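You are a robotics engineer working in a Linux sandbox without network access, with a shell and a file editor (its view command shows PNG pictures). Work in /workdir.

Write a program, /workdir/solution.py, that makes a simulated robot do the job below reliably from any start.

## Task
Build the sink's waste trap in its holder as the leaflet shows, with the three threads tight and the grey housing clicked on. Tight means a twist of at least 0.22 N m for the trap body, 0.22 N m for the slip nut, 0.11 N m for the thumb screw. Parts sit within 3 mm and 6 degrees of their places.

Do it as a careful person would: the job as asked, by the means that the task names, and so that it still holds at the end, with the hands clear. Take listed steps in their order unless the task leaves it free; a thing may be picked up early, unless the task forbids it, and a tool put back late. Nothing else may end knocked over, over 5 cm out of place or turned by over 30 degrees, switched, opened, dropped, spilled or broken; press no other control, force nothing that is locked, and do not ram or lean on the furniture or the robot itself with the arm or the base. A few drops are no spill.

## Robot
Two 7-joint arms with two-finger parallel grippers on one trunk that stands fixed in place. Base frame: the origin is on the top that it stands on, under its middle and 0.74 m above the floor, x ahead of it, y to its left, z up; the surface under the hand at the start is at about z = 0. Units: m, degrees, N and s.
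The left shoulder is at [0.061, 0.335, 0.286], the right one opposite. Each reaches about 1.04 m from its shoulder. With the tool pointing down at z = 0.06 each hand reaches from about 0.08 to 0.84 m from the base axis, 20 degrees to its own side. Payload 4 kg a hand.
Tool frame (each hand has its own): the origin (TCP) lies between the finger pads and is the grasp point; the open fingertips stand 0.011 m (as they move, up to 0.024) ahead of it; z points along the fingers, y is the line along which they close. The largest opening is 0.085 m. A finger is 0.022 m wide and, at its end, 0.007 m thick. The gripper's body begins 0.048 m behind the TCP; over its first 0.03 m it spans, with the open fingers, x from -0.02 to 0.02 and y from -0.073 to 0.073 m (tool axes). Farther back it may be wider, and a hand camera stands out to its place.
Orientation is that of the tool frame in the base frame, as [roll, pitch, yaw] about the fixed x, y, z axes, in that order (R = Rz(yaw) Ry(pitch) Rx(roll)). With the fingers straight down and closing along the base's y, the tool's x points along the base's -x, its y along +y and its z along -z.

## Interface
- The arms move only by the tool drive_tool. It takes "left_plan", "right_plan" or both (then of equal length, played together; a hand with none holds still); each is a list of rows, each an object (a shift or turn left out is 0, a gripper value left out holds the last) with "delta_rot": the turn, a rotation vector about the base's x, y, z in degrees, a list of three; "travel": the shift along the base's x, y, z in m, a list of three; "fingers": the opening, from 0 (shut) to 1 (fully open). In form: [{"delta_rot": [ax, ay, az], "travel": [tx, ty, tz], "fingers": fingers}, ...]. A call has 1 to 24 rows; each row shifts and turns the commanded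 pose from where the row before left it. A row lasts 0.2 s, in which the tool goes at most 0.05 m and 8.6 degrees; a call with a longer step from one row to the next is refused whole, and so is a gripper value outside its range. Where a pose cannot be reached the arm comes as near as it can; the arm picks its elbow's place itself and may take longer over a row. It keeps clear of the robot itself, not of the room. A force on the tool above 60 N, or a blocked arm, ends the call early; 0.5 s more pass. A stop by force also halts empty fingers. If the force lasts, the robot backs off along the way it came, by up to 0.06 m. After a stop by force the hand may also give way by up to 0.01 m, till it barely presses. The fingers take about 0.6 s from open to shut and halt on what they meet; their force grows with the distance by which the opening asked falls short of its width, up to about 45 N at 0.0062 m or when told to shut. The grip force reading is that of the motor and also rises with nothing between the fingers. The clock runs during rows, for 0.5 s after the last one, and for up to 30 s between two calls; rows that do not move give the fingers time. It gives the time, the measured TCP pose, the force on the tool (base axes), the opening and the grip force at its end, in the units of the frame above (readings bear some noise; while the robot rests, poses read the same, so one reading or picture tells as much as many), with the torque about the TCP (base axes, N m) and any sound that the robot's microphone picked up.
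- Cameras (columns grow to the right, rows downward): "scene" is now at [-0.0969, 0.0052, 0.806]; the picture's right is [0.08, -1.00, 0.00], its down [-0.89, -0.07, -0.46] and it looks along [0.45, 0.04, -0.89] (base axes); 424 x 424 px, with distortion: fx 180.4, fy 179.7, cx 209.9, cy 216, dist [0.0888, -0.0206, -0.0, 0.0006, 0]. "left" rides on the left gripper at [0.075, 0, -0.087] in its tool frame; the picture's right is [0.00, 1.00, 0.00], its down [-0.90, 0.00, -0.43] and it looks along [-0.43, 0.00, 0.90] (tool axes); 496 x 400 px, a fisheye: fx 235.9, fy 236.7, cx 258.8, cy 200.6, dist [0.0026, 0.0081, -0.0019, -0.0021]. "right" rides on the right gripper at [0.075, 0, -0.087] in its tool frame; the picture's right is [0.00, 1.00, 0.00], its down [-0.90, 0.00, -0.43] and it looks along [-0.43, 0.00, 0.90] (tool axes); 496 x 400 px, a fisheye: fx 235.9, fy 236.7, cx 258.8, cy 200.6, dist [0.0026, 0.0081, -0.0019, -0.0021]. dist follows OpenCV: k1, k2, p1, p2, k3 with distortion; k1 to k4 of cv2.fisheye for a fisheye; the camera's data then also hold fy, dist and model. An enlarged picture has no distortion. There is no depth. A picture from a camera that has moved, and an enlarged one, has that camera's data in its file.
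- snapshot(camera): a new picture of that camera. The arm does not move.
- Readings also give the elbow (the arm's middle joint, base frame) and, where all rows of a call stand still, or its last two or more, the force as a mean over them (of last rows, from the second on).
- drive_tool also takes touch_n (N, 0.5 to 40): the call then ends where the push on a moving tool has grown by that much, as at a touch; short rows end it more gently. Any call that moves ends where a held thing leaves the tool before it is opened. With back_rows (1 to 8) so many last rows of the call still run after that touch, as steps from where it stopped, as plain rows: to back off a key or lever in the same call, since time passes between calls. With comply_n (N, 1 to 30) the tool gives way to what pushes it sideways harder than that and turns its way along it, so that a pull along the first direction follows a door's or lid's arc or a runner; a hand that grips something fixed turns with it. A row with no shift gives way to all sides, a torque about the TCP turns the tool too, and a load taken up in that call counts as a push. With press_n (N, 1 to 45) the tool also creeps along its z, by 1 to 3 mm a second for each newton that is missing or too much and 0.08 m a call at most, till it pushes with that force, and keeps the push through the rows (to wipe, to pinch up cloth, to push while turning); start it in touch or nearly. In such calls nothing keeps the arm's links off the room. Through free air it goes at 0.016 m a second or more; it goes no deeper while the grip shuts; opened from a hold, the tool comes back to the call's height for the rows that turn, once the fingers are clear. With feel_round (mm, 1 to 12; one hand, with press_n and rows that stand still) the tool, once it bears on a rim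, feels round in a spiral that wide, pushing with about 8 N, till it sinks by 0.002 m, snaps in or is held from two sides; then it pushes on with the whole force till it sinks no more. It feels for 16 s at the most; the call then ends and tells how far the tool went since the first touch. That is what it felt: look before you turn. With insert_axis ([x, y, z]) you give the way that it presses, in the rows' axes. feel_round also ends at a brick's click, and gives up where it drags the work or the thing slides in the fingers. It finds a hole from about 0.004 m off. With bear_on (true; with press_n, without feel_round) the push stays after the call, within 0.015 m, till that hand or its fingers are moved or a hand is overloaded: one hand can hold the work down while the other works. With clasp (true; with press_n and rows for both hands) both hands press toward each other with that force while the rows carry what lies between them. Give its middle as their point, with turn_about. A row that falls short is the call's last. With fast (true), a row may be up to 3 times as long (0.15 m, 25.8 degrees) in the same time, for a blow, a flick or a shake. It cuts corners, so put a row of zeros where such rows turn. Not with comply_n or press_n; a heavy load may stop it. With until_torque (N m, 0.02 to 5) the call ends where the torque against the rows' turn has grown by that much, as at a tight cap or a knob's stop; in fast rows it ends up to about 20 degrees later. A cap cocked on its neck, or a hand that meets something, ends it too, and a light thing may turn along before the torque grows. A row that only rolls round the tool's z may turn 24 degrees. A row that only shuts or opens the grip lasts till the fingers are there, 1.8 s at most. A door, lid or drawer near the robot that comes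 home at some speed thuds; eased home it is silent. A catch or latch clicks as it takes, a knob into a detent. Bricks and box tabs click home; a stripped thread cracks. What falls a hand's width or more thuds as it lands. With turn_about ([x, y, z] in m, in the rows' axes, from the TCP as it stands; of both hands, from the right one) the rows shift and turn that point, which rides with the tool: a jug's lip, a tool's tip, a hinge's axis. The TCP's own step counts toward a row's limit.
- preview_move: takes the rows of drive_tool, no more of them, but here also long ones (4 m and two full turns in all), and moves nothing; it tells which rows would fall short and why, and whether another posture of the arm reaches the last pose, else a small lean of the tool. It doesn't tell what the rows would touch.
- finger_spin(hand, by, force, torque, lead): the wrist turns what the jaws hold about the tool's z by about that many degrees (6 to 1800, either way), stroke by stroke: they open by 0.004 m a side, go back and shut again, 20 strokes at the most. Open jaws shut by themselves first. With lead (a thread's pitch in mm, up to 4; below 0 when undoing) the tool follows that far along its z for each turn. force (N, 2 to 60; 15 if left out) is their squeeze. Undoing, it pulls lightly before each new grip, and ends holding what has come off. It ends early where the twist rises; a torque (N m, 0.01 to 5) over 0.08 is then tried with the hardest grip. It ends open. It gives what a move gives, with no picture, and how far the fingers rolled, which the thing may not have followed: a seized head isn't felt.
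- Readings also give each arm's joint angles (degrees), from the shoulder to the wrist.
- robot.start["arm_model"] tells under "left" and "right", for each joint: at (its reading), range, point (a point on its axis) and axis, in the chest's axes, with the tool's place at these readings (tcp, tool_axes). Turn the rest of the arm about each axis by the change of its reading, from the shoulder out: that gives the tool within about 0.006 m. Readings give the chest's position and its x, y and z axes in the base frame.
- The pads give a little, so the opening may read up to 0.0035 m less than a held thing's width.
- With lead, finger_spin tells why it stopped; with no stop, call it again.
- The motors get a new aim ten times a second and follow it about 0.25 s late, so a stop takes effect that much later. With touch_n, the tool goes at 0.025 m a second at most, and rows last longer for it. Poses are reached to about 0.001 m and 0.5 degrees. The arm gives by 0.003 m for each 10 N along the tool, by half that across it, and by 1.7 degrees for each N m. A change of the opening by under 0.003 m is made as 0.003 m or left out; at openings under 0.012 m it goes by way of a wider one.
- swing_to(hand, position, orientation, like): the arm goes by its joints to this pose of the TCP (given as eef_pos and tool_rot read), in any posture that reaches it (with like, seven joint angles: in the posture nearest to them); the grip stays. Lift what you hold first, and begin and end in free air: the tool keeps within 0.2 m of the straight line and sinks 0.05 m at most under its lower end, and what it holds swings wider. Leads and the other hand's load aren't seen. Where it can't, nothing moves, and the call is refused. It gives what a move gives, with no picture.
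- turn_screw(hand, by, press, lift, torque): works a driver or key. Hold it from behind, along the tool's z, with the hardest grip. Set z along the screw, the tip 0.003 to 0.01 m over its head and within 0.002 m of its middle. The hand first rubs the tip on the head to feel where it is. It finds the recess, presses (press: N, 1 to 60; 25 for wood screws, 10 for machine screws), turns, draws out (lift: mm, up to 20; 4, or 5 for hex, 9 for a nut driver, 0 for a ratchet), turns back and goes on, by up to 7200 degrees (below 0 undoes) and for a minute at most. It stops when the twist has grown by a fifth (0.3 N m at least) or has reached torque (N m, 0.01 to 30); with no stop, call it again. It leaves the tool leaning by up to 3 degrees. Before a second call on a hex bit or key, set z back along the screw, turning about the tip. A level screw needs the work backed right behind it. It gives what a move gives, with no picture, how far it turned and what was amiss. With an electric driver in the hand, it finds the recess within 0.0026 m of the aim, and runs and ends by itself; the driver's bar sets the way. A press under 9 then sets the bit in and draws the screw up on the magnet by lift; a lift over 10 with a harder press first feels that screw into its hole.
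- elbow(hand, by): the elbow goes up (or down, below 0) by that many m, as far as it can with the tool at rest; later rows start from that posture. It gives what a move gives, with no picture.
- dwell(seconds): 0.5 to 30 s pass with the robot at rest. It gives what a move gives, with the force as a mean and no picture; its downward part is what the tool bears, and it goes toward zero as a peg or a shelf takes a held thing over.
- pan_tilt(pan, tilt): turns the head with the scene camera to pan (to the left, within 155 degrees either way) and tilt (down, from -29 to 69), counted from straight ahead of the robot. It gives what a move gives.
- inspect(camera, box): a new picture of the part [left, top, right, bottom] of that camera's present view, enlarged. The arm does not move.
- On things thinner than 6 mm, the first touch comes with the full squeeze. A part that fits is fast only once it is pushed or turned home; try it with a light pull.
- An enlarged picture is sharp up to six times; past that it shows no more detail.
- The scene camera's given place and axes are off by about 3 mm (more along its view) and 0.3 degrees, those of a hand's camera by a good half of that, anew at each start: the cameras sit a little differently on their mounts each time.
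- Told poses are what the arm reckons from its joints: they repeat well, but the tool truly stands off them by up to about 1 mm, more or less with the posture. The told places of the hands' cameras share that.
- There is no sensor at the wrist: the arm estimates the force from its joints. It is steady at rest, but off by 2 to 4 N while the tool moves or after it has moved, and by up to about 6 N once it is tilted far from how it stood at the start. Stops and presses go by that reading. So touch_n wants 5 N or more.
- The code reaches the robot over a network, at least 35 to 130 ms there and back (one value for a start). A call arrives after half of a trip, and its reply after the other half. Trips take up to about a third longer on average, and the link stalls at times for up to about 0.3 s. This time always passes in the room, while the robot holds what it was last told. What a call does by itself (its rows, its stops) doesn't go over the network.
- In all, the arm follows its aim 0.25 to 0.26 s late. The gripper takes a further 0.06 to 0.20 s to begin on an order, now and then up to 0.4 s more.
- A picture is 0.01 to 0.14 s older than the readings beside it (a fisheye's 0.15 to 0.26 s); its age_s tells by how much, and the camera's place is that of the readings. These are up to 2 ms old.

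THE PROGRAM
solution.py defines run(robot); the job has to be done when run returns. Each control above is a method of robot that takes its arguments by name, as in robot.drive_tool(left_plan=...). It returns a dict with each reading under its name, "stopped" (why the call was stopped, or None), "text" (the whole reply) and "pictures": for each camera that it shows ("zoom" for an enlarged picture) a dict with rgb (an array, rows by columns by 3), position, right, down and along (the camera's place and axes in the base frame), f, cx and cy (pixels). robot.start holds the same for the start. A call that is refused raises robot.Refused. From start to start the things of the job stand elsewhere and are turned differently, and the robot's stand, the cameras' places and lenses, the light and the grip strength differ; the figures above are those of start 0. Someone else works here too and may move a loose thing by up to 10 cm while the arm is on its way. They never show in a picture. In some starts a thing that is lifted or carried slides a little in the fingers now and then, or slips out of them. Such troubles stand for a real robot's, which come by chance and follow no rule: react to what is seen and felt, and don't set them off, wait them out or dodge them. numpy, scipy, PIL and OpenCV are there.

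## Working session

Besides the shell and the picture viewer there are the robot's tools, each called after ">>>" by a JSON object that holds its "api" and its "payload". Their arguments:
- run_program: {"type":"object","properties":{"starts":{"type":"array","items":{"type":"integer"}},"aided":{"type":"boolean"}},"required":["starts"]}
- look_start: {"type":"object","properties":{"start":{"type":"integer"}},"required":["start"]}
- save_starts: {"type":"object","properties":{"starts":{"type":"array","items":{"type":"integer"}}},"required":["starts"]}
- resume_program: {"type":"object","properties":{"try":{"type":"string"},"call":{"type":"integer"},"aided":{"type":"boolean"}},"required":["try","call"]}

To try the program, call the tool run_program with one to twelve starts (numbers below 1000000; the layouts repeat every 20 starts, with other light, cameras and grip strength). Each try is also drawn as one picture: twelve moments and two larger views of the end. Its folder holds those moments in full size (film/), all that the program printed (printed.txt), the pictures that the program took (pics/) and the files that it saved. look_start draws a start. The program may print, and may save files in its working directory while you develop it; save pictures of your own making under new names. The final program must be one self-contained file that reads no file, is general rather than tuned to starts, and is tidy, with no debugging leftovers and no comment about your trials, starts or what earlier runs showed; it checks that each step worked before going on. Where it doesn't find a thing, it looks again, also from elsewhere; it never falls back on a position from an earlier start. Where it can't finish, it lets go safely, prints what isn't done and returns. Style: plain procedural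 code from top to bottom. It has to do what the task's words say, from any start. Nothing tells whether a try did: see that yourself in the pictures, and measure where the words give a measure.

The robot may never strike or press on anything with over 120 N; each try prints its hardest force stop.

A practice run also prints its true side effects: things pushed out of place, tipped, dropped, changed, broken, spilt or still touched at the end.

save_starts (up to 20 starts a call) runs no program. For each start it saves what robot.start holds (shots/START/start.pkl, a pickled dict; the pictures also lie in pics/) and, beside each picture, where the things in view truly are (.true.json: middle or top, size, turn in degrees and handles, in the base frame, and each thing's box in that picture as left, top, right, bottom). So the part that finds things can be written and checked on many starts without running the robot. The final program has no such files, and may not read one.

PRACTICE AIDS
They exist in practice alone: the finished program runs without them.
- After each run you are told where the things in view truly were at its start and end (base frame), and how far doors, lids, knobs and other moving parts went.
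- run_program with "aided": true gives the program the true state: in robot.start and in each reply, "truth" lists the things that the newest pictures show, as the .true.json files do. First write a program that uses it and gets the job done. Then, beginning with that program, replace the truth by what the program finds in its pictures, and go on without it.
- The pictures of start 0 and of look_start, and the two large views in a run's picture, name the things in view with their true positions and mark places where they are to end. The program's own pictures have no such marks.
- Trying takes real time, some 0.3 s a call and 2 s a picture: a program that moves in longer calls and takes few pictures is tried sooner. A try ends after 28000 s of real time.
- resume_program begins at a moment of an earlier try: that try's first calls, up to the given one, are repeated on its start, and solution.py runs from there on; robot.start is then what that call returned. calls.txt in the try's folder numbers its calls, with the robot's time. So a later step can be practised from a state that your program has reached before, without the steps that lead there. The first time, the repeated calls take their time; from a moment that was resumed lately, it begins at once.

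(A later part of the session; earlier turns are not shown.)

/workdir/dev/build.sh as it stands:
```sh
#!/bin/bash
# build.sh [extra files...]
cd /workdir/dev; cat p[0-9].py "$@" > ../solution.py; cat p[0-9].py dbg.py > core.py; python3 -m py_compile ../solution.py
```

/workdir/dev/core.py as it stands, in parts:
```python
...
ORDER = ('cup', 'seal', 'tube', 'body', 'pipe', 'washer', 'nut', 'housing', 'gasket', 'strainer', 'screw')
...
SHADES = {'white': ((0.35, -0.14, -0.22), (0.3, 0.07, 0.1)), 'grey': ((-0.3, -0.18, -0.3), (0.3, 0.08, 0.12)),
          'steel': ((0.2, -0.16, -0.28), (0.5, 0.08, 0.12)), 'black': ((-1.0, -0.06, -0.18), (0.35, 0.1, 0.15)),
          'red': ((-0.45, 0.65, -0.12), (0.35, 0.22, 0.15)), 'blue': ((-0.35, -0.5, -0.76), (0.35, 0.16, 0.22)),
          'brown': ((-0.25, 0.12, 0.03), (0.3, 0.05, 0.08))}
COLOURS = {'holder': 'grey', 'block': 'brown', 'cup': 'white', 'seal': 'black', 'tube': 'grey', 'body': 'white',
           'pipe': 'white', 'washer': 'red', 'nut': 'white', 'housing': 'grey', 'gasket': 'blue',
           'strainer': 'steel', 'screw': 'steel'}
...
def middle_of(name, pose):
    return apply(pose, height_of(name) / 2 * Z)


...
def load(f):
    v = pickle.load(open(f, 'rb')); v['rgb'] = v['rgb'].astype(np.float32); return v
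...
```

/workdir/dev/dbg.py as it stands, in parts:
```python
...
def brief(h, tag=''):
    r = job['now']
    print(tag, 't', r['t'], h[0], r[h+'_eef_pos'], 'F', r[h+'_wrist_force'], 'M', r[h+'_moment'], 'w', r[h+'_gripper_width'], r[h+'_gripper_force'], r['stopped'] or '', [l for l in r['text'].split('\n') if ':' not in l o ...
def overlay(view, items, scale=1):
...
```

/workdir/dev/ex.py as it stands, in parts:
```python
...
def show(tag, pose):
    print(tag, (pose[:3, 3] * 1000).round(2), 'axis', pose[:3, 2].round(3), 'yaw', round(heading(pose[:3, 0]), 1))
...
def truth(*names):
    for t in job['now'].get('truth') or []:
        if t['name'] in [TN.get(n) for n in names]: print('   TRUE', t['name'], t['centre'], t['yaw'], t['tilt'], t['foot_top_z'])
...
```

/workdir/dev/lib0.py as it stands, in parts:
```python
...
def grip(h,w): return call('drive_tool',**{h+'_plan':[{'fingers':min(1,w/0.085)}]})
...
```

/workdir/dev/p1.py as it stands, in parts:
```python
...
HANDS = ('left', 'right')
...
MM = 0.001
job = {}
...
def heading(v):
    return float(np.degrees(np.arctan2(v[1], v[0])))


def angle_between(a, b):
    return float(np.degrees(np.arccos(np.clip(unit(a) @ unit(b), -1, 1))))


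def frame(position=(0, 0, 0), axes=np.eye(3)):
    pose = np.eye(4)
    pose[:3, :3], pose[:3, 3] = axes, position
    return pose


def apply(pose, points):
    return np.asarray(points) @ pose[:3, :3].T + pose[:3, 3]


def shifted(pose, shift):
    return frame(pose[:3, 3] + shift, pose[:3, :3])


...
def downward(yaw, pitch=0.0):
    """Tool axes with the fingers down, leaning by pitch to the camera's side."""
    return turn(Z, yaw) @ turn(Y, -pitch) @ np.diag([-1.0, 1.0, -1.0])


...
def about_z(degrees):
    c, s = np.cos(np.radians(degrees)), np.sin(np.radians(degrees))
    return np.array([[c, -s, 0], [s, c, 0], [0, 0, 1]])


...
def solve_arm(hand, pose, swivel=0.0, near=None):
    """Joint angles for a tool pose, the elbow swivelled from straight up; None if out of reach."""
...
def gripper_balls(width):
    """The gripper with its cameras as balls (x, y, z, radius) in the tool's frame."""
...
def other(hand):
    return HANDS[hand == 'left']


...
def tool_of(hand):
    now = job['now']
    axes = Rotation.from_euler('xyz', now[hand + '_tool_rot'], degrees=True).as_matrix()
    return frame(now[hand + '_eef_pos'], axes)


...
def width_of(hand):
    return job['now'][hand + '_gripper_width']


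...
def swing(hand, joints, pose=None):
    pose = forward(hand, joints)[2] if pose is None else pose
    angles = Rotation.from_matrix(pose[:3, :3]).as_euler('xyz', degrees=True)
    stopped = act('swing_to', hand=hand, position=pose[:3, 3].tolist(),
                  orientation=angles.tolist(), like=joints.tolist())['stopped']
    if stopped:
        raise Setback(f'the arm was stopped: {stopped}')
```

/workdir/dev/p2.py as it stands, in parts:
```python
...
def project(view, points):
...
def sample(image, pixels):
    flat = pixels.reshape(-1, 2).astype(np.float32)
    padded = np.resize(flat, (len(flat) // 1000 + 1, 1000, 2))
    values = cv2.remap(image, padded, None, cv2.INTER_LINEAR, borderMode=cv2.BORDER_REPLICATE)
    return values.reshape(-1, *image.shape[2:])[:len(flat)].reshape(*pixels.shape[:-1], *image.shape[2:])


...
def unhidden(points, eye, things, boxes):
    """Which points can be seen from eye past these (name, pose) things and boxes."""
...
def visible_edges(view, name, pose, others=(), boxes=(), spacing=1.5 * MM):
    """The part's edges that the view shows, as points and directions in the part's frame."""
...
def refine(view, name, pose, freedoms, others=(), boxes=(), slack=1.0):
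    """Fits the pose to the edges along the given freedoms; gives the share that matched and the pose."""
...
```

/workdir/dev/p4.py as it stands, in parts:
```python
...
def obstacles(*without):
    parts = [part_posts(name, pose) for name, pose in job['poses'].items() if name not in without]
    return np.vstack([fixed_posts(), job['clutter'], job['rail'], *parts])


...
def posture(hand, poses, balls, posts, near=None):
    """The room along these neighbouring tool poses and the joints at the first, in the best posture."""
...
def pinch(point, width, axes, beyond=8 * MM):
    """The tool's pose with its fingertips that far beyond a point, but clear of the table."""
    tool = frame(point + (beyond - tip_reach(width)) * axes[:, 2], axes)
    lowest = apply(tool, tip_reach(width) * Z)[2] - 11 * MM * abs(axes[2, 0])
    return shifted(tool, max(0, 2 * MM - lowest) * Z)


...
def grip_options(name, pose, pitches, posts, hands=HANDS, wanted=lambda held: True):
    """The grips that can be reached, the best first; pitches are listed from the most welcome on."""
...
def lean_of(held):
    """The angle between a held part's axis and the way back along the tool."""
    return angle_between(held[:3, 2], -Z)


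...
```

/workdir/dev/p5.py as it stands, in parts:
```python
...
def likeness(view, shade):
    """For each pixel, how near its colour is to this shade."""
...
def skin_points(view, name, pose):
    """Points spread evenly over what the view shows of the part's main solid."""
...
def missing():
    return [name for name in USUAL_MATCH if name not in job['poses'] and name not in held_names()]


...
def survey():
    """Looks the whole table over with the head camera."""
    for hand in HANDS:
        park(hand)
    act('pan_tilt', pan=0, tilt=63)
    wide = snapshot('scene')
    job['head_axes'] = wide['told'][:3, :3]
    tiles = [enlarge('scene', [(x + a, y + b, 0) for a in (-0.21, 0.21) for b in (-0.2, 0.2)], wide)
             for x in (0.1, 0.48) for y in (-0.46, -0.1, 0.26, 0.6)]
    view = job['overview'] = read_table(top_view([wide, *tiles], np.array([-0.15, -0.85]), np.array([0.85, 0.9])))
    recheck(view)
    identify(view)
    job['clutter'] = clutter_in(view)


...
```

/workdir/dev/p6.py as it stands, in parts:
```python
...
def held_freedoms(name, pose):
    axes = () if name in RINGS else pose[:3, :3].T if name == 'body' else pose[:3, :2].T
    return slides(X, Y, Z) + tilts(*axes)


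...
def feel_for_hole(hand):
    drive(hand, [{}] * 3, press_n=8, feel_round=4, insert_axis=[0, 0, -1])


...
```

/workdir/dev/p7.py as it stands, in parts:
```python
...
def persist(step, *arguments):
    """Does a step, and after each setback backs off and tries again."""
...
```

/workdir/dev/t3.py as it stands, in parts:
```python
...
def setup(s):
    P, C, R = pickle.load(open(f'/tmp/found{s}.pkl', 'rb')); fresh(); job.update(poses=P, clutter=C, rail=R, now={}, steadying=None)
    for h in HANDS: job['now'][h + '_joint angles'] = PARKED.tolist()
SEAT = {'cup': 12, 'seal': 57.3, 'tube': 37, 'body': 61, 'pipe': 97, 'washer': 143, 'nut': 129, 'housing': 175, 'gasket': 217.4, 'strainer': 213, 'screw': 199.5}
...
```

```bash
cd /workdir/dev; cat p7.py
```

```text
# ---------------------------------------------------------------- building

# Heights of each part's lower end above the table, in mm: where it first meets the trap,
# the highest at which it counts as put in, and its seat; then the part that guides it.
STEPS = {'cup': (23, 14, 12, 'holder'), 'seal': (74, 59.5, 57.3, 'cup'), 'tube': (74, 39, 37, 'cup'),
         'body': (74, 69.5, 61, 'cup'), 'pipe': (143, 99, 97, 'body'), 'washer': (193, 145.5, 143, 'pipe'),
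         'nut': (193, 149.5, 129, 'pipe'), 'housing': (193, 178.5, 175, 'pipe'),
         'gasket': (221, 219, 217.4, 'housing'), 'strainer': (222, 215, 213, 'housing'),
         'screw': (216, 208, 200, 'strainer')}
# Pitch in mm, the twist to tighten to and the least twist that counts as tight.
THREADS = {'body': (2, 0.45, 0.22), 'nut': (2, 0.42, 0.22), 'screw': (1, 0.2, 0.11)}
ATTEMPTS = 8


def heights_of(name):
    return np.array(STEPS[name][:3]) * MM


def on_axis(height, axes=np.eye(3)):
    return frame(job['poses']['holder'][:3, 3] + height * Z, axes)


def near_axis(place, within):
    return 'holder' in job['poses'] and norm((place - job['poses']['holder'][:3, 3])[:2]) < within


def in_trap(name):
    return name in STEPS and name in job['poses'] and near_axis(job['poses'][name][:3, 3], 0.012)


def put_in(name):
    return in_trap(name) and job['poses'][name][2, 3] < heights_of(name)[1] and job['poses'][name][2, 2] > 0.995


def look_in_trap(hand, name):
    """Measures a part on the trap, at whatever height it sits; if it is not there, its place is forgotten."""
    meets, _, seat = heights_of(name)
    guide = job['poses'][STEPS[name][3]]
    last = job['poses'].pop(name, np.eye(4))
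    pose = frame([*guide[:2, 3], seat], about_z(heading(last[:3, 0])))
    view = close_up(hand, (name, pose), (name, frame([*guide[:2, 3], meets], pose[:3, :3])))
    others = [(n, job['poses'][n]) for n in job['built']]
    spins = range(0, 360, 15) if name == 'body' else (0,)
    heights = np.arange(seat - 2 * MM, meets + 6 * MM, 3 * MM) if name != 'body' else (seat, seat + 6 * MM, meets)
    starts = [frame([*guide[:2, 3], z], about_z(spin)) for z in heights for spin in spins]
    starts = [start for start in starts if has_colour(view, name, start, others)]
    shifts = np.vstack([lattice(X, Y, 1.5 * MM, 0.75 * MM) + z * MM * Z for z in (-1, 0, 1)])
    quality = 0.0
    if starts:
        quality, pose = best_fit(view, name, starts, shifts, lambda *_: slides(X, Y, Z) + tilts(*[Z] * (name == 'body')), others)
    if quality < GOOD_FIT or not near_axis(pose[:3, 3], 5 * MM):
        job['last_seen'][name] = job['poses']['holder'][:3, 3] + 0.07 * -X
        raise Setback(f'the {name} is not to be seen on the trap')
    job['poses'][name] = pose
    return pose


def stand_over_trap(name):
    """Takes an empty hand to where it can see this part on the trap."""
    top = heights_of(name)[0] + height_of(name)
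    tools = [on_axis(top + lift, downward(yaw)) for lift in (0.06, 0.1) for yaw in range(0, 360, 45)]
    hand = visit(sorted(HANDS, key=lambda h: norm((tool_of(h) - tools[0])[:3, 3])), tools)
    if not hand:
        raise Setback('no hand can get over the trap')
    return hand


def line_up(grip):
    """Brings a held part to just above the trap, by a picture that shows both; gives its pose there."""
    hand, name = grip['hand'], grip['name']
    meets, put, _ = heights_of(name)
    guide = STEPS[name][3]
    top = max(job['poses'][n][2, 3] + height_of(n) for n in ['holder', *job['built']])
    if name == 'body':
        yaws = heading(job['poses']['holder'][:3, 0]) - 70 + np.array([0, *np.outer(range(30, 180, 30), (1, -1)).ravel()])
    else:
        yaws = heading((tool_of(hand) @ grip['held'])[:3, 0]) + wrap(np.arange(0, 360, 30))
    low = meets if name in RINGS else put
    rise = top + 0.025 - low
    room, target, joints = put_down_option(grip, [on_axis(low, about_z(yaw)) for yaw in yaws],
                                           obstacles('holder', *job['built']), rise, 0.012)
    if room < 1.5 * MM:
        raise Setback('there is no room for the hand at the trap')
    travel(hand, joints, shifted(target, rise * Z) @ inverse(grip['held']))
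    pose = fit_held(close_up(hand, (name, tool_of(hand) @ grip['held']), margin=0.014), grip)
    place = job['poses'][guide][:2, 3]
    for gap in (0.012, 0.012, 0.012):
        tool = stood_upright(pose, [*place, meets + gap]) @ inverse(grip['held'])
        if creep(hand, shifted(tool, (tool_of(hand)[2, 3] - tool[2, 3]) * Z)) or creep(hand, tool):
            raise Setback(f'the {name} touched something on its way in')
        drive(hand, [{}] * 3)
        view = close_up(hand, (name, tool_of(hand) @ grip['held']), (guide, job['poses'][guide]), margin=3 * MM)
        before = grip['held']
        pose = fit_held(view, grip)
        others = [(name, pose), *[(n, job['poses'][n]) for n in job['built'] if n != guide]]
        quality, seen = refine(view, guide, job['poses'][guide], slides(X, Y), others, view['boxes'], 1.5)
        if quality > GOOD_FIT and near_axis(seen[:3, 3], 4 * MM):
            place = seen[:2, 3]
        if norm((before - grip['held'])[:3] * [0.03, 0.03, 0.03, 1]) < 2 * MM:
            break
    pose = stood_upright(pose, [*place, meets + 2 * MM])
    settle(hand, pose @ inverse(grip['held']), step=0.004)
    return pose


def height_held(grip):
    return (tool_of(grip['hand']) @ grip['held'])[2, 3]


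def lower(grip, height):
    """Lowers a held part straight down until it touches or is at this height."""
    hand = grip['hand']
    creep(hand, shifted(tool_of(hand), (height - height_held(grip)) * Z), touch=6, step=2 * MM)
    return height_held(grip)


def find_hexagon(grip):
    """Turns the cup on the holder's rim under a light push until its foot drops in."""
    hand = grip['hand']
    way = -np.sign(joints_of(hand)[6]) * -SIDE[hand] or 1
    for _ in range(10):
        if height_held(grip) < heights_of('cup')[0] - 2.2 * MM:
            return
        foot = (tool_of(hand) @ grip['held'])[:3, 3] - tool_of(hand)[:3, 3]
        drive(hand, [{'delta_rot': [0, 0, 1.4 * way]}] * 5, press_n=7, insert_axis=[0, 0, -1], turn_about=foot.tolist())


def set_in(grip):
    """Puts a held part on the trap, as far as it goes by itself, and lets go of it."""
    hand, name = grip['hand'], grip['name']
    meets, put, seat = heights_of(name)
    pose = line_up(grip)
    if name in RINGS:
        settle(hand, frame([*pose[:2, 3], meets + 0.7 * MM], pose[:3, :3]) @ inverse(grip['held']))
    else:
        for helper in (find_hexagon if name == 'cup' else None, feel_for_hole, None):
            if lower(grip, seat - 2 * MM) < put or not (helper or name != 'cup'):
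                break
            if helper:
                helper(grip if helper is find_hexagon else hand)
        if height_held(grip) > put:
            raise Setback(f'the {name} does not go in')
    let_go(hand, 0.05)
    if name in RINGS:
        job['poses'].pop(name)
        return settle_ring(hand, name)
    look_in_trap(hand, name)


def settle_ring(hand, name):
    """Looks for a ring on its seat; one that has caught on the way down is centred between the fingers."""
    meets, put, _ = heights_of(name)
    guide = job['poses'][STEPS[name][3]]
    for spin in (0, 90, 45, None):
        try:
            height = look_in_trap(hand, name)[2, 3]
        except Setback:
            height = meets
        if height < put:
            return
        if spin is not None:
            width = 2 * radius_of(name) + MM
            axes = downward(heading(tool_of(hand)[:3, 1]) - 90 + spin * -np.sign(joints_of(hand)[6]) * -SIDE[hand])
            tool = pinch([*guide[:2, 3], height], width, axes, 2 * MM)
            set_fingers(hand, width + 0.022)
            settle(hand, backed(tool, 0.05))
            reach_in(hand, tool)
            set_fingers(hand, width)
            set_fingers(hand, width + 0.022)
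            move(hand, backed(tool, 0.05), 0.012, rest=3)
    job['poses'].pop(name, None)
    raise Setback(f'the {name} has not slid to its seat')


def grip_in_trap(name, hands=HANDS):
    """Brings open fingers around a part on the trap, from straight above; gives the grip."""
    posts = obstacles(name, 'holder', *job['built'])
    grips = grip_options(name, job['poses'][name], (0,), posts, hands)
    if not grips:
        raise Setback(f'no hand can get at the {name} on the trap')
    near = [grip for grip in grips if norm(tool_of(grip['hand'])[:3, 3] - job['poses'][name][:3, 3]) < 0.25]
    grip = max(near or grips, key=lambda g: min(g['room'], 0.012) - 3e-5 * abs(g['joints'][6]))
    axes = (job['poses'][name] @ inverse(grip['held']))[:3, :3]
    reach_in(grip['hand'], frame(approach(grip)[:3, 3], axes))
    return grip


def hold_housing():
    """One hand takes the housing from the side, so that it does not turn with the screw."""
    options = []
    balls, posts = gripper_balls(0.068), obstacles(*ORDER[ORDER.index('pipe'):])
    for hand in HANDS:
        for yaw in range(0, 360, 10):
            tool = pinch(job['poses']['housing'][:3, 3] + 5 * MM * Z, 0.04, downward(yaw, 89))
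            outside = shifted(tool, -0.08 * tool[:3, 2])
            room, joints = posture(hand, [outside, tool], balls, posts)
            options.append((room - 0.005 * abs(tool[0, 2]), hand, joints, outside, tool))
    room, hand, joints, outside, tool = max(options, key=lambda option: option[0])
    if room < 0:
        raise Setback('no hand can hold the housing')
    set_fingers(hand, 0.068)
    travel(hand, joints, outside)
    job['steadying'] = hand
    pose = job['poses']['housing']
    view = close_up(hand, ('housing', pose))
    quality, seen = refine(view, 'housing', pose, slides(X, Y), neighbours('housing', pose), view['boxes'], 1.5)
    tool = shifted(tool, (seen - pose)[:3, 3] * (quality > GOOD_FIT))
    if creep(hand, tool, touch=10) > 3 * MM:
        raise Setback('something is in the way beside the housing')
    settle(hand, tool)
    set_fingers(hand, 0.03)
    if abs(width_of(hand) - 0.039) > 4 * MM:
        raise Setback('the fingers did not get hold of the housing')


def release_housing():
    hand = job['steadying']
    set_fingers(hand, 0.068)
    tool = tool_of(hand)
    inside = 0.08 + (tool[:3, 3] - job['poses']['housing'][:3, 3]) @ tool[:3, 2]
    move(hand, shifted(tool, -max(inside, 0) * tool[:3, 2]), 0.012)
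    job['steadying'] = None


def tighten(name):
    """Spins a threaded part down until the twist says that it is tight, and checks its height."""
    pitch, torque, _ = THREADS[name]
    if name == 'screw':
        hold_housing()
    grip = grip_in_trap(name, [hand for hand in HANDS if hand != job['steadying']])
    hand, centre, tight = grip['hand'], tool_of(grip['hand'])[:2, 3], 0
    lowest = tool_of(hand)[2, 3] - job['poses'][name][2, 3] + heights_of(name)[2]
    for _ in range(9):
        reply = act('finger_spin', hand=hand, by=90 if tight else 720, force=20, torque=torque, lead=pitch)
        tool = tool_of(hand)
        if reply['stopped'] and 'torque asked' not in reply['stopped']:
            raise Setback(f"the {name} could not be turned: {reply['stopped']}")
        tight = tight + 1 if reply['stopped'] else 0
        if tight == 2:
            break
        settle(hand, frame([*centre, max(tool[2, 3], lowest)], aligning(tool[:3, 2], -Z) @ tool[:3, :3]))
    set_fingers(hand, opening_for(grip['width']))
    move(hand, backed(tool_of(hand), 0.06), 0.012, rest=3)
    height = look_in_trap(hand, name)[2, 3]
    if job['steadying']:
        park(hand)
        release_housing()
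    if tight < 2 or height > heights_of(name)[2] + 2.5 * MM:
        raise Setback(f'the {name} is not tight yet')


def click_housing():
    """Pushes the housing straight down on the pipe until it is heard to click."""
    grip = grip_in_trap('housing')
    hand, heard = grip['hand'], None
    squeeze(grip)
    for push in (15, 22, 30, 38):
        heard = drive(hand, [{}] * 6, press_n=push, insert_axis=[0, 0, -1]).get('heard')
        if heard:
            break
    set_fingers(hand, opening_for(grip['width']))
    move(hand, backed(tool_of(hand), 0.05), 0.012, rest=3)
    height = look_in_trap(hand, 'housing')[2, 3]
    job['pushes'] += 1
    if height > heights_of('housing')[2] + 2 * MM or not (heard or job['pushes'] > 1):
        raise Setback('the housing has not clicked on')


def clear_site(names):
    """Moves the loose parts that the growing trap would shut in."""
    for name in names:
        if name in job['poses'] and not job['load'] and name not in job['cleared'] and shut_in(name):
            regrip(name)
        job['cleared'].add(name)


def install(name):
    if name in ('cup', 'body'):
        clear_site(['body'] if name == 'cup' else ORDER[ORDER.index('pipe'):])
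    if name in missing() and near_axis(job['last_seen'].get(name, -X), 0.05):
        hand = stand_over_trap(name)
        settle_ring(hand, name) if name in RINGS else look_in_trap(hand, name)
    if not put_in(name):
        set_in(fetch(name))
    if not put_in(name):
        raise Setback(f'the {name} sits too high')
    if name in THREADS:
        tighten(name)
    elif name == 'housing':
        click_housing()
    job['built'].append(name)


def persist(step, *arguments):
    """Does a step, and after each setback backs off and tries again."""
    for _ in range(ATTEMPTS):
        try:
            step(*arguments)
            return True
        except Setback as trouble:
            print(f'Setback: {trouble}.')
            withdraw()
    return False


def begin(robot):
    job.update(robot=robot, now=robot.start, mount={camera: np.eye(4) for camera in (*HANDS, 'scene')}, lens={},
               poses={}, clutter=np.zeros((0, 5)), rail=np.zeros((0, 5)), load={}, steadying=None, built=[],
               handled=set(), cleared=set(), doubts=[], last_seen={}, pushes=0)
    for hand in HANDS:
        lens = job['lens'][hand] = view_of(robot.start['pictures'][hand], hand)
        lens['on_tool'] = inverse(tool_of(hand)) @ lens['told']
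        tone = tones(lens['rgb']).reshape(-1, 3)
        lens['table'] = np.median(tone[(tone[:, 1] > 0.03) & (tone[:, 2] > 0.12)], 0)


def clear_the_view():
    """Draws both hands back from over the work and swings them aside."""
    rows = [{'travel': [-0.03, 0, 0.03]}] * 3
    act('drive_tool', left_plan=rows, right_plan=rows)
    for hand in HANDS:
        swing(hand, PARKED)


def leave_off():
    """Puts down what is still held and takes the hands aside."""
    for hand in list(job['load']):
        put_down(hand)
    for hand in HANDS:
        park(hand)


def run(robot):
    begin(robot)
    if persist(clear_the_view) and persist(get_bearings):
        for name in ORDER:
            if not persist(install, name):
                break
    persist(leave_off)
    left = [name for name in ORDER if name not in job['built']]
    print('Not done: ' + ', '.join(left) + '.' if left else 'The trap is built, tight and clicked on.')
```

```bash
cd /workdir/dev; head -30 ex.py; cat t3.py; cat aid.py | head -40; ls ../runs/034_start0; head -5 ../runs/034_start0/calls.txt; python3 -c "
import pickle;t=pickle.load(open('/workdir/runs/036_start100/truth.pkl','rb'));print(type(t));print(t if isinstance(t,dict) and len(str(t))<3000 else str(t)[:3000])"
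```

```text
# ---- experiment helpers (start 0)
PARK = np.array([-75, 10, 0, 95, 0, 75, 0.])
M0 = {'left': np.array([[0.9999982, -0.0013752, -0.0013212, -0.0004818], [0.0013742, 0.9999988, -0.0007644, -0.0008282], [0.0013222, 0.0007626, 0.9999988, 0.0035402], [0.0, 0.0, 0.0, 1.0]]), 'right': np.array([[0.9999951, 0.000431, 0.0031108, -0.0008168], [-0.0004309, 0.9999999, -4.44e-05, 0.0001034], [-0.0031108, 4.31e-05, 0.9999952, 0.001527], [0.0, 0.0, 0.0, 1.0]])}
TN = {'cup':'trap cup','seal':'cup seal','tube':'dip tube','pipe':'inlet pipe','washer':'pipe washer','gasket':'waste gasket','strainer':'waste strainer','body':'trap body','nut':'slip nut','housing':'waste housing','screw':'thumb screw','block':'screw block'}
T0 = {'cup':(.138,-.062,0),'seal':(.265,.089,.009),'tube':(.24,-.087,0),'pipe':(.341,.14,0),'washer':(.35,.086,.009),'gasket':(.435,.083,.009),'strainer':(.439,-.132,0),'nut':(.173,.11,0),'housing':(.451,.243,0),'block':(.288,.265,0),'holder':(.3487,-.05,0)}
LENS = {'left': {'told': [[-0.0008876905381432661, 0.9023602368361656, 0.43098168752568544, 0.3681], [0.9999986151684854, 0.001407716810998754, -0.0008876905381434985, 0.1226], [-0.0014077168109988825, 0.43098030269417087, -0.9023602368361656, 0.3375], [0.0, 0.0, 0.0, 1.0]], 'pose': [[-0.0008876905381432661, 0.9023602368361656, 0.43098168752568544, 0.3681], [0.9999986151684854, 0.001407716810998754, -0.0008876905381434985, 0.1226], [-0.0014077168109988825, 0.43098030269417087, -0.9023602368361656, 0.3375], [0.0, 0.0, 0.0, 1.0]], 'camera': 'left', 'f': [235.9, 236.7], 'middle': [258.8, 200.6], 'model': 'fisheye', 'dist': [0.0026, 0.0081, -0.0019, -0.0021], 'on_tool': [[-0.0008576367627989955, -0.9023613193913607, -0.43097948179172757, 0.0751012818788806], [0.9999986413953587, -0.00016720025068495657, -0.0016398937505350307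, -0.0006689246212516764], [0.00140771681099876, -0.43098030269417087, 0.9023602368361656, -0.08759999999999998], [0.0, 0.0, 0.0, 1.0]]}, 'right': {'told': [[0.0006674291369003875, 0.9016850107400455, 0.43239298785372504, 0.4213], [0.9999996456223611, -0.0008236810672669799, 0.0001740823133608016, -0.2215], [0.0005131213303064819, 0.43239271843571075, -0.9016852409517838, 0.3332], [0.0, 0.0, 0.0, 1.0]], 'pose': [[0.0006674291369003875, 0.9016850107400455, 0.43239298785372504, 0.4213], [0.9999996456223611, -0.0008236810672669799, 0.0001740823133608016, -0.2215], [0.0005131213303064819, 0.43239271843571075, -0.9016852409517838, 0.3332], [0.0, 0.0, 0.0, 1.0]], 'camera': 'right', 'f': [235.9, 236.7], 'middle': [258.8, 200.6], 'model': 'fisheye', 'dist': [0.0026, 0.0081, -0.0019, -0.0021], 'on_tool': [[-0.0006683236855609915, -0.9024383046722806, -0.43081859245356574, 0.07504804189604608], [0.9999990160669341, -7.176037228472635e-05, -0.0014009695260145923, -0.00014792713444466976], [0.0012333728613725067, -0.43081910485802427, 0.902437464692549, -0.08713150707483605], [0.0, 0.0, 0.0, 1.0]]}}
def begin0(robot):
    job.update(robot=robot, now=robot.start, mount={'scene': np.eye(4), **M0}, lens={})
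    if 'left_joint angles' not in robot.start: act('dwell', seconds=0.5)
    for h in HANDS:
        job['lens'][h] = {k: (np.array(v) if isinstance(v, list) else v) for k, v in LENS[h].items()}
        job['lens'][h]['rgb'] = np.zeros((400, 496, 3))
def go(hand, pose):
    q = solve_arm(hand, pose, near=joints_of(hand))
    if q is None:
        for sw in (20, -20, 40, -40):
            q = solve_arm(hand, pose, sw, near=joints_of(hand))
            if q is not None: break
    if q is None: raise Setback(f'no ik {pose[:3,3]}')
    swing(hand, q, pose); drive(hand, [{}] * 3)
def up(hand, z):
    p = tool_of(hand); p[2, 3] = z; move(hand, p, 0.04)
def show(tag, pose):
    print(tag, (pose[:3, 3] * 1000).round(2), 'axis', pose[:3, 2].round(3), 'yaw', round(heading(pose[:3, 0]), 1))
def save(tag, view, items=()):
    keep(tag, view); cv2.imwrite(tag + '.png', overlay(view, items))
def truth(*names):
    for t in job['now'].get('truth') or []:
        if t['name'] in [TN.get(n) for n in names]: print('   TRUE', t['name'], t['centre'], t['yaw'], t['tilt'], t['foot_top_z'])
from s5 import *
def setup(s):
    P, C, R = pickle.load(open(f'/tmp/found{s}.pkl', 'rb')); fresh(); job.update(poses=P, clutter=C, rail=R, now={}, steadying=None)
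    for h in HANDS: job['now'][h + '_joint angles'] = PARKED.tolist()
SEAT = {'cup': 12, 'seal': 57.3, 'tube': 37, 'body': 61, 'pipe': 97, 'washer': 143, 'nut': 129, 'housing': 175, 'gasket': 217.4, 'strainer': 213, 'screw': 199.5}
def sim_regrip(n, out, tag=''):
    p = job['poses'][n]; g = plan_regrip(n, obstacles(n))
    if not g: out.append(f'{tag}{n}:FAIL'); return False
    tg = plan_put_down(g, p[:3, 3])[1]; job['poses'][n] = tg
    out.append(f"{tag}{n}:{g['hand'][0]}{g['room']*1000:.0f} w{g['width']*1000:.0f} lean{lean_of(g['held']):.0f}->{attitude_of(tg)}"); return True
if __name__ == '__main__':
  for s in map(int, sys.argv[1:]):
    setup(s); out = []; t0 = time.time()
    for k, n in enumerate(ORDER):
        if n in ('cup', 'body'):
            for m in ORDER[3 if n == 'cup' else 4:][:1 if n == 'cup' else 99]:
                if shut_in(m): sim_regrip(m, out, '*')
        for _ in range(3):
            o = direct_grips(n, job['poses'][n], obstacles(n))
            if o or not sim_regrip(n, out): break
        if o and (o[0]['room'] < 0.012 or lean_of(o[0]['held']) > 5): out.append(f"{n}:{o[0]['hand'][0]}{o[0]['room']*1000:.0f}/{lean_of(o[0]['held']):.0f}")
        job['poses'][n] = frame(job['poses']['holder'][:3, 3] + SEAT[n] * MM * Z, about_z(-90))
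    print(s, round(time.time() - t0, 1), ' | '.join(out), flush=True)

TN = {'cup':'trap cup','seal':'cup seal','tube':'dip tube','pipe':'inlet pipe','washer':'pipe washer','gasket':'waste gasket','strainer':'waste strainer','body':'trap body','nut':'slip nut','housing':'waste housing','screw':'thumb screw','block':'screw block'}
def clutter_from_truth(T):
    posts = []
    for n, t in T.items():
        if n in TN.values(): continue
        c = np.array(t['centre']); R = about_z(t['yaw']); sx, sy, sz = t['size']
        if 'leaflet' in n:
            for a in np.arange(-sx / 2, sx / 2 + .01, .02):
                for b in np.arange(0.01, sy, .02):
                    p = c + R @ [a, -sy / 2 + b, 0]; posts.append((p[0], p[1], .014, min(sz, (b + .012) * 1.45)))
            continue
        if max(sx, sy) > 0.6: continue
        r = min(sx, sy, 0.04) / 2
        for a in np.linspace(-sx / 2 + r, sx / 2 - r, int(sx / r)):
            for b in np.linspace(-sy / 2 + r, sy / 2 - r, int(sy / r)):
                p = c + R @ [a, b, 0]; posts.append((p[0], p[1], r * 1.2, t['foot_top_z'][1]))
    return np.array(posts)
calls.txt
film
film.png
pics
printed.txt
screw_hover.pkl
screw_hover.png
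screw_pre.pkl
screw_pre.png
solution.py
1 7.7 s swing_to
2 15.7 s swing_to
3 23.6 s swing_to
4 24.8 s drive_tool
5 24.9 s inspect
<class 'dict'>
{'trap cup': {'name': 'trap cup', 'centre': [0.138, -0.062, 0.031], 'size': [0.056, 0.056, 0.062], 'yaw': -163.0, 'tilt': 0, 'foot_top_z': [0.0, 0.062]}, 'cup seal': {'name': 'cup seal', 'centre': [0.265, 0.089, 0.011], 'size': [0.056, 0.056, 0.004], 'yaw': -92.0, 'tilt': 0, 'foot_top_z': [0.009, 0.013]}, 'dip tube': {'name': 'dip tube', 'centre': [0.24, -0.087, 0.03], 'size': [0.048, 0.048, 0.06], 'yaw': 105.0, 'tilt': 0, 'foot_top_z': [0.0, 0.06]}, 'inlet pipe': {'name': 'inlet pipe', 'centre': [0.341, 0.14, 0.048], 'size': [0.031, 0.031, 0.096], 'yaw': -9.0, 'tilt': 0, 'foot_top_z': [0.0, 0.096]}, 'pipe washer': {'name': 'pipe washer', 'centre': [0.35, 0.086, 0.012], 'size': [0.039, 0.039, 0.006], 'yaw': -92.0, 'tilt': 0, 'foot_top_z': [0.009, 0.015]}, 'waste gasket': {'name': 'waste gasket', 'centre': [0.435, 0.083, 0.011], 'size': [0.057, 0.057, 0.004], 'yaw': -92.0, 'tilt': 0, 'foot_top_z': [0.009, 0.014]}, 'waste strainer': {'name': 'waste strainer', 'centre': [0.439, -0.132, 0.006], 'size': [0.058, 0.058, 0.012], 'yaw': 93.0, 'tilt': 0, 'foot_top_z': [0.0, 0.012]}, 'trap body': {'name': 'trap body', 'centre': [0.347, -0.256, 0.025], 'size': [0.089, 0.056, 0.082], 'yaw': -86.0, 'tilt': 90, 'foot_top_z': [-0.012, 0.062]}, 'slip nut': {'name': 'slip nut', 'centre': [0.173, 0.11, 0.012], 'size': [0.049, 0.049, 0.024], 'yaw': 148.0, 'tilt': 0, 'foot_top_z': [0.0, 0.024]}, 'waste housing': {'name': 'waste housing', 'centre': [0.451, 0.243, 0.023], 'size': [0.057, 0.057, 0.046], 'yaw': -177.0, 'tilt': 0, 'foot_top_z': [0.0, 0.046]}, 'thumb screw': {'name': 'thumb screw', 'centre': [0.226, 0.011, 0.01], 'size': [0.02, 0.02, 0.041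], 'yaw': -39.0, 'tilt': 90, 'foot_top_z': [0.0, 0.02]}, 'trap leaflet': {'name': 'trap leaflet', 'centre': [0.614, 0.012, 0.133], 'size': [0.42, 0.193, 0.265], 'yaw': -88.0, 'tilt': 0, 'foot_top_z': [0.0, 0.265]}, 'seal rest': {'name': 'seal rest', 'centre': [0.35, 0.086, 0.005], 'size': [0.022, 0.235, 0.009], 'yaw': -92.0, 'tilt': 0, 'foot_top_z': [0.0, 0.009]}, 'soap grate': {'name': 'soap grate', 'centre': [0.378, -0.355, 0.007], 'size': [0.042, 0.064, 0.014], 'yaw': -86.0, 'tilt': 0, 'foot_top_z': [0.0, 0.014]}, 'short flask': {'name': 'short flask', 'centre': [0.438, -0.435, 0.04], 'size': [0.052, 0.052, 0.08], 'yaw': -90.0, 'tilt': 0, 'foot_top_z': [0.0, 0.08]}, 'screw block': {'name': 'screw block', 'centre': [0.288, 0.265, 0.011], 'size': [0.036, 0.036, 0.022], 'yaw': -90.0, 'tilt': 0, 'foot_top_z': [0.0, 0.022]}, 'bamboo tray': {'name': 'bamboo tray', 'centre': [0.308, 0.75, 0.018], 'size': [0.226, 0.3, 0.036], 'yaw': -90.0, 'tilt': 0, 'foot_top_z': [0.0, 0.036]}, 'stone stand': {'name': 'stone stand', 'centre': [0.323, -0.632, 0.011], 'size': [0.258, 0.086, 0.022], 'yaw': -90.0, 'tilt': 0, 'foot_top_z': [0.0, 0.022]}, 'black collar': {'name': 'black collar', 'centre': [0.258, -0.435, 0.013], 'size': [0.035, 0.035, 0.025], 'yaw': -90.0, 'tilt': 0, 'foot_top_z': [0.0, 0.025]}, 'tall flask': {'name': 'tall flask',
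```

```bash
cd /workdir/dev; df -h /workdir /tmp | tail -2; du -sh ../runs; sed -i 's/^def begin(robot):/def begin_dbg(robot):/' dbg.py; grep -n "begin(" s*.py t*.py | head
cat > log.py <<'EOF'


# ======== development logging
import pickle, time, os, traceback
np.set_printoptions(precision=4, suppress=True, linewidth=200)
TN = {'cup':'trap cup','seal':'cup seal','tube':'dip tube','pipe':'inlet pipe','washer':'pipe washer','gasket':'waste gasket','strainer':'waste strainer','body':'trap body','nut':'slip nut','housing':'waste housing','screw':'thumb screw','block':'screw block'}
L = {'n': 0, 'truth': {}, 'file': None, 'depth': 0, 'cpu': time.process_time(), 'k': 0}
def log(*a):
    if L['file'] is None: L['file'] = open('log.txt', 'w')
    print(f"{L['n']:4d} {job['now'].get('t', 0):7.1f} " + '  ' * L['depth'] + ' '.join(str(x) for x in a), file=L['file'], flush=True)
def mm(v): return '[' + ' '.join(f'{x * 1000:.1f}' for x in v) + ']'
def ps(p): return f"{mm(p[:3, 3])} tilt {angle_between(p[:3, 2], Z):.1f} yaw {heading(p[:3, 0]):.0f}"
def tr(name, pose=None):
    t = L['truth'].get(TN.get(name))
    if not t or t[0] < L['n']: return ''
    t = t[1]
    d = '' if pose is None else ' err ' + mm(middle_of(name, pose) - t['centre'])
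    return f"| TRUE {mm(t['centre'])} tilt {t['tilt']} yaw {t['yaw']} z {mm(t['foot_top_z'])}{d}"
_act = act
def act(name, **arguments):
    cpu = time.process_time() - L['cpu']
    try: r = _act(name, **arguments)
    except Setback as e:
        log('REFUSED', name, e); raise
    L['n'] += 1; L['cpu'] = time.process_time()
    for t in r.get('truth') or []: L['truth'][t['name']] = (L['n'], t)
    hand = arguments.get('hand') or ('left' if 'left_plan' in arguments else 'right' if 'right_plan' in arguments else None)
    opts = {k: (np.round(v, 3).tolist() if isinstance(v, list) else v) for k, v in arguments.items() if k not in ('left_plan', 'right_plan', 'hand', 'position', 'orientation', 'like')}
    rows = arguments.get('left_plan') or arguments.get('right_plan')
    s = f". {name[:6]} {(hand or '-')[0]} " + (f"{len(rows)}r " if rows else '') + (f"f={rows[0]['fingers'] * 85:.1f} " if rows and 'fingers' in rows[0] else '') + (str(opts) if opts else '')
    if hand: s += f" -> {mm(r[hand + '_eef_pos'])} F{np.round(r[hand + '_wrist_force'], 1)} w{r[hand + '_gripper_width'] * 1000:.1f} j7 {r[hand + '_joint angles'][6]:.0f}"
    if r.get('stopped'): s += f" STOP {r['stopped']}"
    if r.get('heard'): s += f" HEARD {r['heard']}"
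    extra = [l for l in r.get('text', '').split('\n') if l and not l.startswith(('t:', 'left', 'right', 'chest', 'head', 'stopped', 'heard'))]
    if name in ('finger_spin',) or 'feel_round' in arguments or 'until_torque' in arguments: s += f" M{r[hand + '_moment']} {extra}"
    if cpu > 1.5: s += f' cpu {cpu:.1f}'
    log(s)
    return r
def picture(tag, view, items):
    L['k'] += 1
    name = f"v{L['n']:04d}_{tag}"
    im = np.ascontiguousarray(view['rgb'][:, :, ::-1]).astype(np.uint8)
    meta = {k: x for k, x in view.items() if isinstance(k, str) and k not in ('rgb', 'tones', *SHADES)}
    meta.update(png=cv2.imencode('.png', im)[1], items=items, table=job['lens'][view['camera']]['table'], tool=tool_of(view['camera']), width=width_of(view['camera']), truth={k: t for k, (n, t) in L['truth'].items() if n == L['n']}, poses=dict(job['poses']), built=list(job['built']))
    pickle.dump(meta, open(name + '.pkl', 'wb'))
    for n, pose, others in items:
        p, w = visible_edges(view, n, pose, others, view['boxes'], 2.5 * MM)
        for u in project(view, apply(pose, p)): cv2.circle(im, tuple(int(round(x * 8)) for x in u), 7, (0, 255, 0), -1, cv2.LINE_AA, 3)
    cv2.putText(im, name, (4, 16), 0, 0.55, (0, 0, 255), 2)
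    cv2.imwrite(name + '.jpg', im)
_best_fit = best_fit
def best_fit(view, name, starts, shifts, freedoms, others):
    q, pose = _best_fit(view, name, starts, shifts, freedoms, others)
    log(f'fit {name} q={q:.2f}', ps(pose), tr(name, pose))
    if freedoms is not held_freedoms: picture(name, view, [(name, pose, others)])
    return q, pose
_has_colour = has_colour
def has_colour(view, name, pose, others=()):
    points = apply(pose, skin_points(view, name, pose))
    points = points[unhidden(points, view['pose'][:3, 3], others, view['boxes'])]
    L.setdefault('col', []).append(round(float(sample(likeness(view, COLOURS[name]), project(view, points)).mean()), 2) if len(points) > 3 else -1)
    return _has_colour(view, name, pose, others)
_fit_held = fit_held
def fit_held(view, grip):
    before = tool_of(grip['hand']) @ grip['held']
    pose = before
    try:
        pose = _fit_held(view, grip)
        q = refine(view, grip['name'], pose, held_freedoms(grip['name'], pose), (), view['boxes'], 0.5)[0]
        log(f"held {grip['name']} q={q:.2f}", ps(pose), 'moved', mm(pose[:3, 3] - before[:3, 3]), tr(grip['name'], pose))
        return pose
    finally:
        picture('held_' + grip['name'], view, [(grip['name'], pose, ())])
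def traced(fn, show=lambda *a: '', result=lambda r: ''):
    def wrapper(*a, **k):
        log(f'> {fn.__name__}', show(*a))
        L['depth'] += 1; L['col'] = []
        try: r = fn(*a, **k)
        except Setback as e:
            log(f'!! {fn.__name__}: {e}', L['col'][:30] or ''); raise
        finally: L['depth'] -= 1
        if result(r): log(f'< {fn.__name__}', result(r), ('colour ' + str(L['col'][:30])) if L['col'] and fn.__name__.startswith('look') else '')
        return r
    return wrapper
def gs(g): return f"{g['name']} {g['hand']} lean {lean_of(g['held']):.0f} w {g['width'] * 1000:.1f} room {g['room'] * 1000:.1f}"
def strs(*a): return ' '.join(gs(x) if isinstance(x, dict) and 'held' in x else x if isinstance(x, str) else '' for x in a)
for _n in 'survey look_down get_bearings pick_up put_down regrip withdraw line_up find_hexagon set_in settle_ring grip_in_trap hold_housing release_housing tighten click_housing leave_off let_go stand_over_trap'.split():
    if _n in globals(): globals()[_n] = traced(globals()[_n], strs)
look_at = traced(look_at, strs, ps); look_in_trap = traced(look_in_trap, strs, ps)
calibrate = traced(calibrate, strs, lambda r: ps(r) + ' mounts ' + ' '.join(mm(job['mount'][h][:3, 3]) + str(Rotation.from_matrix(job['mount'][h][:3, :3]).as_rotvec(degrees=True).round(2)) for h in HANDS))
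lower = traced(lower, strs, lambda r: f'{r * 1000:.1f}')
_identify = identify
def identify(view):
    before = set(job['poses']); _identify(view)
    for n in job['poses']:
        if n not in before: log('found', n, ps(job['poses'][n]))
    log('missing', missing())
_install = traced(install, strs)
def slim(v): return {k: x for k, x in v.items() if isinstance(k, str)} if isinstance(v, dict) else v
def install(name):
    state = {k: v for k, v in job.items() if k not in ('robot', 'now', 'overview')}
    state['now'] = {k: v for k, v in job['now'].items() if k != 'pictures'}
    if L.get('ov') is not job['overview']:
        L['ov'] = job['overview']; L['ovf'] = os.path.abspath(f"overview_{L['n']}.pkl")
        pickle.dump({k: (x.astype(np.float16) if getattr(x, 'ndim', 0) > 1 and x.size > 1000 and x.dtype.kind == 'f' and k != 'table' else x) for k, x in slim(job['overview']).items() if k not in SHADES and k != 'table'} | {'corner': job['overview']['table'][0, 0]}, open(L['ovf'], 'wb'))
    pickle.dump((L['n'], name, state, os.path.basename(L['ovf'])), open(f"job_{L['n']:04d}_{name}.pkl", 'wb'))
    return _install(name)
def restore(path):
    n, name, state, ovf = pickle.load(open(path, 'rb'))
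    job.update(state); L['n'] = n
    ov = pickle.load(open(os.path.join(os.path.dirname(path), ovf), 'rb'))
    ov = {k: (x.astype(np.float32) if getattr(x, 'dtype', None) == np.float16 else x) for k, x in ov.items()}
    h, w = ov['shown'].shape; c = ov.pop('corner')
    ov['table'] = np.dstack([*np.meshgrid(c[0] - CELL * np.arange(h), c[1] - CELL * np.arange(w), indexing='ij'), np.zeros((h, w))])
    job['overview'] = ov
    return name
_run = run
def run(robot):
    t0 = time.time()
    try:
        if robot.start['t'] > 0:
            job['robot'] = robot
            import glob
            folder = open('/workdir/dev/resume.txt').read().strip()
            files = [f for f in sorted(glob.glob(folder + '/job_*.pkl')) if abs(pickle.load(open(f, 'rb'))[2]['now']['t'] - robot.start['t']) < 1e9]
            f = min(files, key=lambda f: abs(pickle.load(open(f, 'rb'))[2]['now']['t'] - robot.start['t']))
            first = restore(f); job['now'] = {**job['now'], **robot.start}; log('resumed', f)
            for name in ORDER[ORDER.index(first):]:
                if not persist(install, name): break
            persist(leave_off); print('built', job['built'])
        else: _run(robot)
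    except Exception:
        log(traceback.format_exc()); print(traceback.format_exc()[-600:])
    log('end; real', round(time.time() - t0), 'cpu', round(time.process_time()))
EOF
./build.sh log.py && cat > t5.py <<'EOF'
from t3 import *
for s in map(int, sys.argv[1:]):
    setup(s); out = []
    for n in ORDER: job['poses'][n] = frame(job['poses']['holder'][:3, 3] + SEAT[n] * MM * Z, about_z(-90))
    options = []
    balls, posts = gripper_balls(0.068), obstacles(*ORDER[ORDER.index('pipe'):])
    for hand in HANDS:
        for yaw in range(0, 360, 10):
            tool = pinch(job['poses']['housing'][:3, 3] + 5 * MM * Z, 0.04, downward(yaw, 89))
            outside = shifted(tool, -0.08 * tool[:3, 2])
            room, joints = posture(hand, [outside, tool], balls, posts)
            options.append((room - 0.005 * abs(tool[0, 2]), hand, joints, outside, tool, yaw))
    room, hand, joints, outside, tool, yaw = max(options, key=lambda option: option[0])
    job['steadying'] = hand; job['built'] = list(ORDER[:-1]); job['load'] = {}
    q = solve_arm(hand, tool, 0, joints)
    for sw in (25,-25,50,-50):
        q2 = solve_arm(hand, tool, sw, joints)
        if q2 is not None and (q is None or np.abs(q2-joints).max() < np.abs(q-joints).max()): q = q2
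    job['now'].update({hand + '_joint angles': q.tolist(), hand + '_eef_pos': tool[:3, 3], hand + '_tool_rot': Rotation.from_matrix(tool[:3, :3]).as_euler('xyz', degrees=True), hand + '_gripper_width': 0.039})
    g = grip_options('screw', job['poses']['screw'], (0,), obstacles('screw', 'holder', *job['built']), [other(hand)])
    print(s, job['poses']['holder'][:2, 3].round(3), hand, yaw, round(room * 1000, 1), joints.round(0), len(g), g and round(g[0]['room'] * 1000, 1), sum(o[0] > 0.005 for o in options))
EOF
export OMP_NUM_THREADS=1; ls /tmp/found*.pkl | wc -l; python3 t3.py 106; python3 t5.py $(seq 100 119)
```

```text
/dev/vda        252G  2.3G   79G   3% /
/dev/vda        252G  2.3G   79G   3% /
728M	../runs
t1.py:13:    begin(R); job['now']=dict(st); job['load']={}
20
106 9.6 body:r25 w57 lean91->90 | body:l23 w40 lean65->0 | screw:l19 w20 lean45->0 | screw:r12/0
100 [ 0.355 -0.051] left 260 24.1 [ -3.  59.  -0. 120. -77.  89.  -1.] 24 25.0 8
101 [0.35  0.156] left 270 25.0 [-38.  59.   0. 119. -51.  90.  -1.] 24 25.0 12
102 [ 0.345 -0.05 ] left 260 24.1 [ -3.  59.  -0. 122. -77.  89.   1.] 24 25.0 8
103 [ 0.347 -0.056] left 260 24.1 [ -2.  59.  -0. 122. -78.  89.   1.] 24 25.0 8
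104 [ 0.296 -0.1  ] left 250 23.3 [  8.  59.   0. 118. -78.  90.  -3.] 24 25.0 9
105 [0.25  0.102] right 120 22.5 [ 12.  60.  -0. 114. -72.  91.  -7.] 24 25.0 7
106 [ 0.352 -0.049] left 260 24.1 [ -3.  59.  -0. 121. -77.  89.  -0.] 24 25.0 9
107 [0.348 0.152] left 270 25.0 [-38.  59.   0. 120. -52.  90.  -1.] 24 25.0 11
108 [ 0.344 -0.15 ] right 90 24.6 [-38.  59.  -0. 121. -52.  89.  -0.] 24 25.0 10
109 [ 0.35  -0.054] left 260 24.1 [ -2.  59.  -0. 121. -78.  89.   0.] 24 25.0 8
110 [ 0.349 -0.052] left 260 24.1 [ -3.  59.  -0. 121. -78.  89.   0.] 24 25.0 8
111 [ 0.347 -0.045] left 260 24.1 [ -4.  59.   0. 121. -76.  89.   1.] 24 25.0 8
112 [0.358 0.101] left 260 24.1 [-25.  60.   0. 113. -56.  93.  -6.] 24 25.0 10
113 [ 0.349 -0.053] left 260 24.1 [ -2.  59.  -0. 121. -78.  89.   0.] 24 25.0 8
114 [ 0.346 -0.051] left 260 24.1 [ -3.  59.  -0. 122. -77.  89.   1.] 24 25.0 9
115 [ 0.35  -0.049] left 260 24.1 [ -3.  59.  -0. 121. -77.  89.   0.] 24 25.0 8
116 [ 0.344 -0.147] right 90 24.4 [-38.  59.   0. 121. -52.  89.   0.] 24 25.0 11
117 [ 0.35  -0.148] right 90 25.0 [-37.  59.  -0. 120. -53.  89.  -1.] 24 25.0 13
118 [0.252 0.101] right 120 22.5 [ 12.  60.  -0. 113. -72.  91.  -7.] 24 25.0 7
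119 [ 0.355 -0.154] right 90 25.0 [-38.  59.   0. 119. -52.  90.  -2.] 24 25.0 15
```

>>> {"api": "run_program", "payload": {"starts": [0], "aided": true}}

```text
start 0: the program ran to its end; ended at 1347 s after 658 calls; force stops 0; side effects: none; picture: runs/038_start0/film.png
truly, at the start (base frame, m): trap cup middle [0.138, -0.062, 0.031], turned -163.0 degrees; cup seal middle [0.265, 0.089, 0.011], turned -92.0 degrees; dip tube middle [0.24, -0.087, 0.03], turned 105.0 degrees; inlet pipe middle [0.341, 0.14, 0.048], turned -9.0 degrees; pipe washer middle [0.35, 0.086, 0.012], turned -92.0 degrees; waste gasket middle [0.435, 0.083, 0.011], turned -92.0 degrees; waste strainer middle [0.439, -0.132, 0.006], turned 93.0 degrees; trap body middle [0.347, -0.256, 0.025], turned -86.0 degrees; slip nut middle [0.173, 0.11, 0.012], turned 148.0 degrees; waste housing middle [0.451, 0.243, 0.023], turned -177.0 degrees; thumb screw middle [0.226, 0.011, 0.01], turned -39.0 degrees; trap leaflet middle [0.614, 0.012, 0.133], turned -88.0 degrees; seal rest middle [0.35, 0.086, 0.005], turned -92.0 degrees; soap grate middle [0.378, -0.355, 0.007], turned -86.0 degrees; short flask middle [0.438, -0.435, 0.04], turned -90.0 degrees; screw block middle [0.288, 0.265, 0.011], turned -90.0 degrees
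truly, at the end (base frame, m): trap cup middle [0.348, -0.049, 0.043], turned -150.0 degrees; cup seal middle [0.348, -0.05, 0.059], turned -93.0 degrees; inlet pipe middle [0.348, -0.049, 0.145], turned -7.0 degrees; pipe washer middle [0.348, -0.049, 0.146], turned -104.0 degrees; waste gasket middle [0.349, -0.049, 0.219], turned -106.0 degrees; waste strainer middle [0.348, -0.049, 0.219], turned 93.0 degrees; trap body middle [0.35, -0.066, 0.102], turned -84.0 degrees; slip nut middle [0.348, -0.049, 0.141], turned 126.0 degrees; waste housing middle [0.348, -0.049, 0.198], turned -174.0 degrees; thumb screw middle [0.223, 0.021, 0.008], turned 34.0 degrees; bamboo tray middle [0.308, 0.75, 0.018], turned -90.0 degrees; stone stand middle [0.323, -0.632, 0.011], turned -90.0 degrees; black collar middle [0.258, -0.435, 0.013], turned -90.0 degrees; tall flask middle [0.438, -0.835, 0.055], turned -90.0 degrees; bristle head middle [0.443, -0.735, 0.023], turned -90.0 degrees; long pump tube middle [0.408, -0.964, 0.07], turned -90.0 degrees
Setback: swing_to was refused: it found no way there; nothing moved.
Setback: the arm was stopped: stopped (left hand): the held thing left the tool; the commanded pose is now the measured one.
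Setback: the strainer does not go in.
Setback: the screw could not be lifted.
Setback: the fingers did not get hold of the screw.
Setback: the screw is not where it was seen.
Setback: the screw is not where it was seen.
Setback: no hand can get at the screw.
Setback: no hand can get at the screw.
Setback: no hand can get at the screw.
Setback: no hand can get at the screw.
Not done: screw.
```

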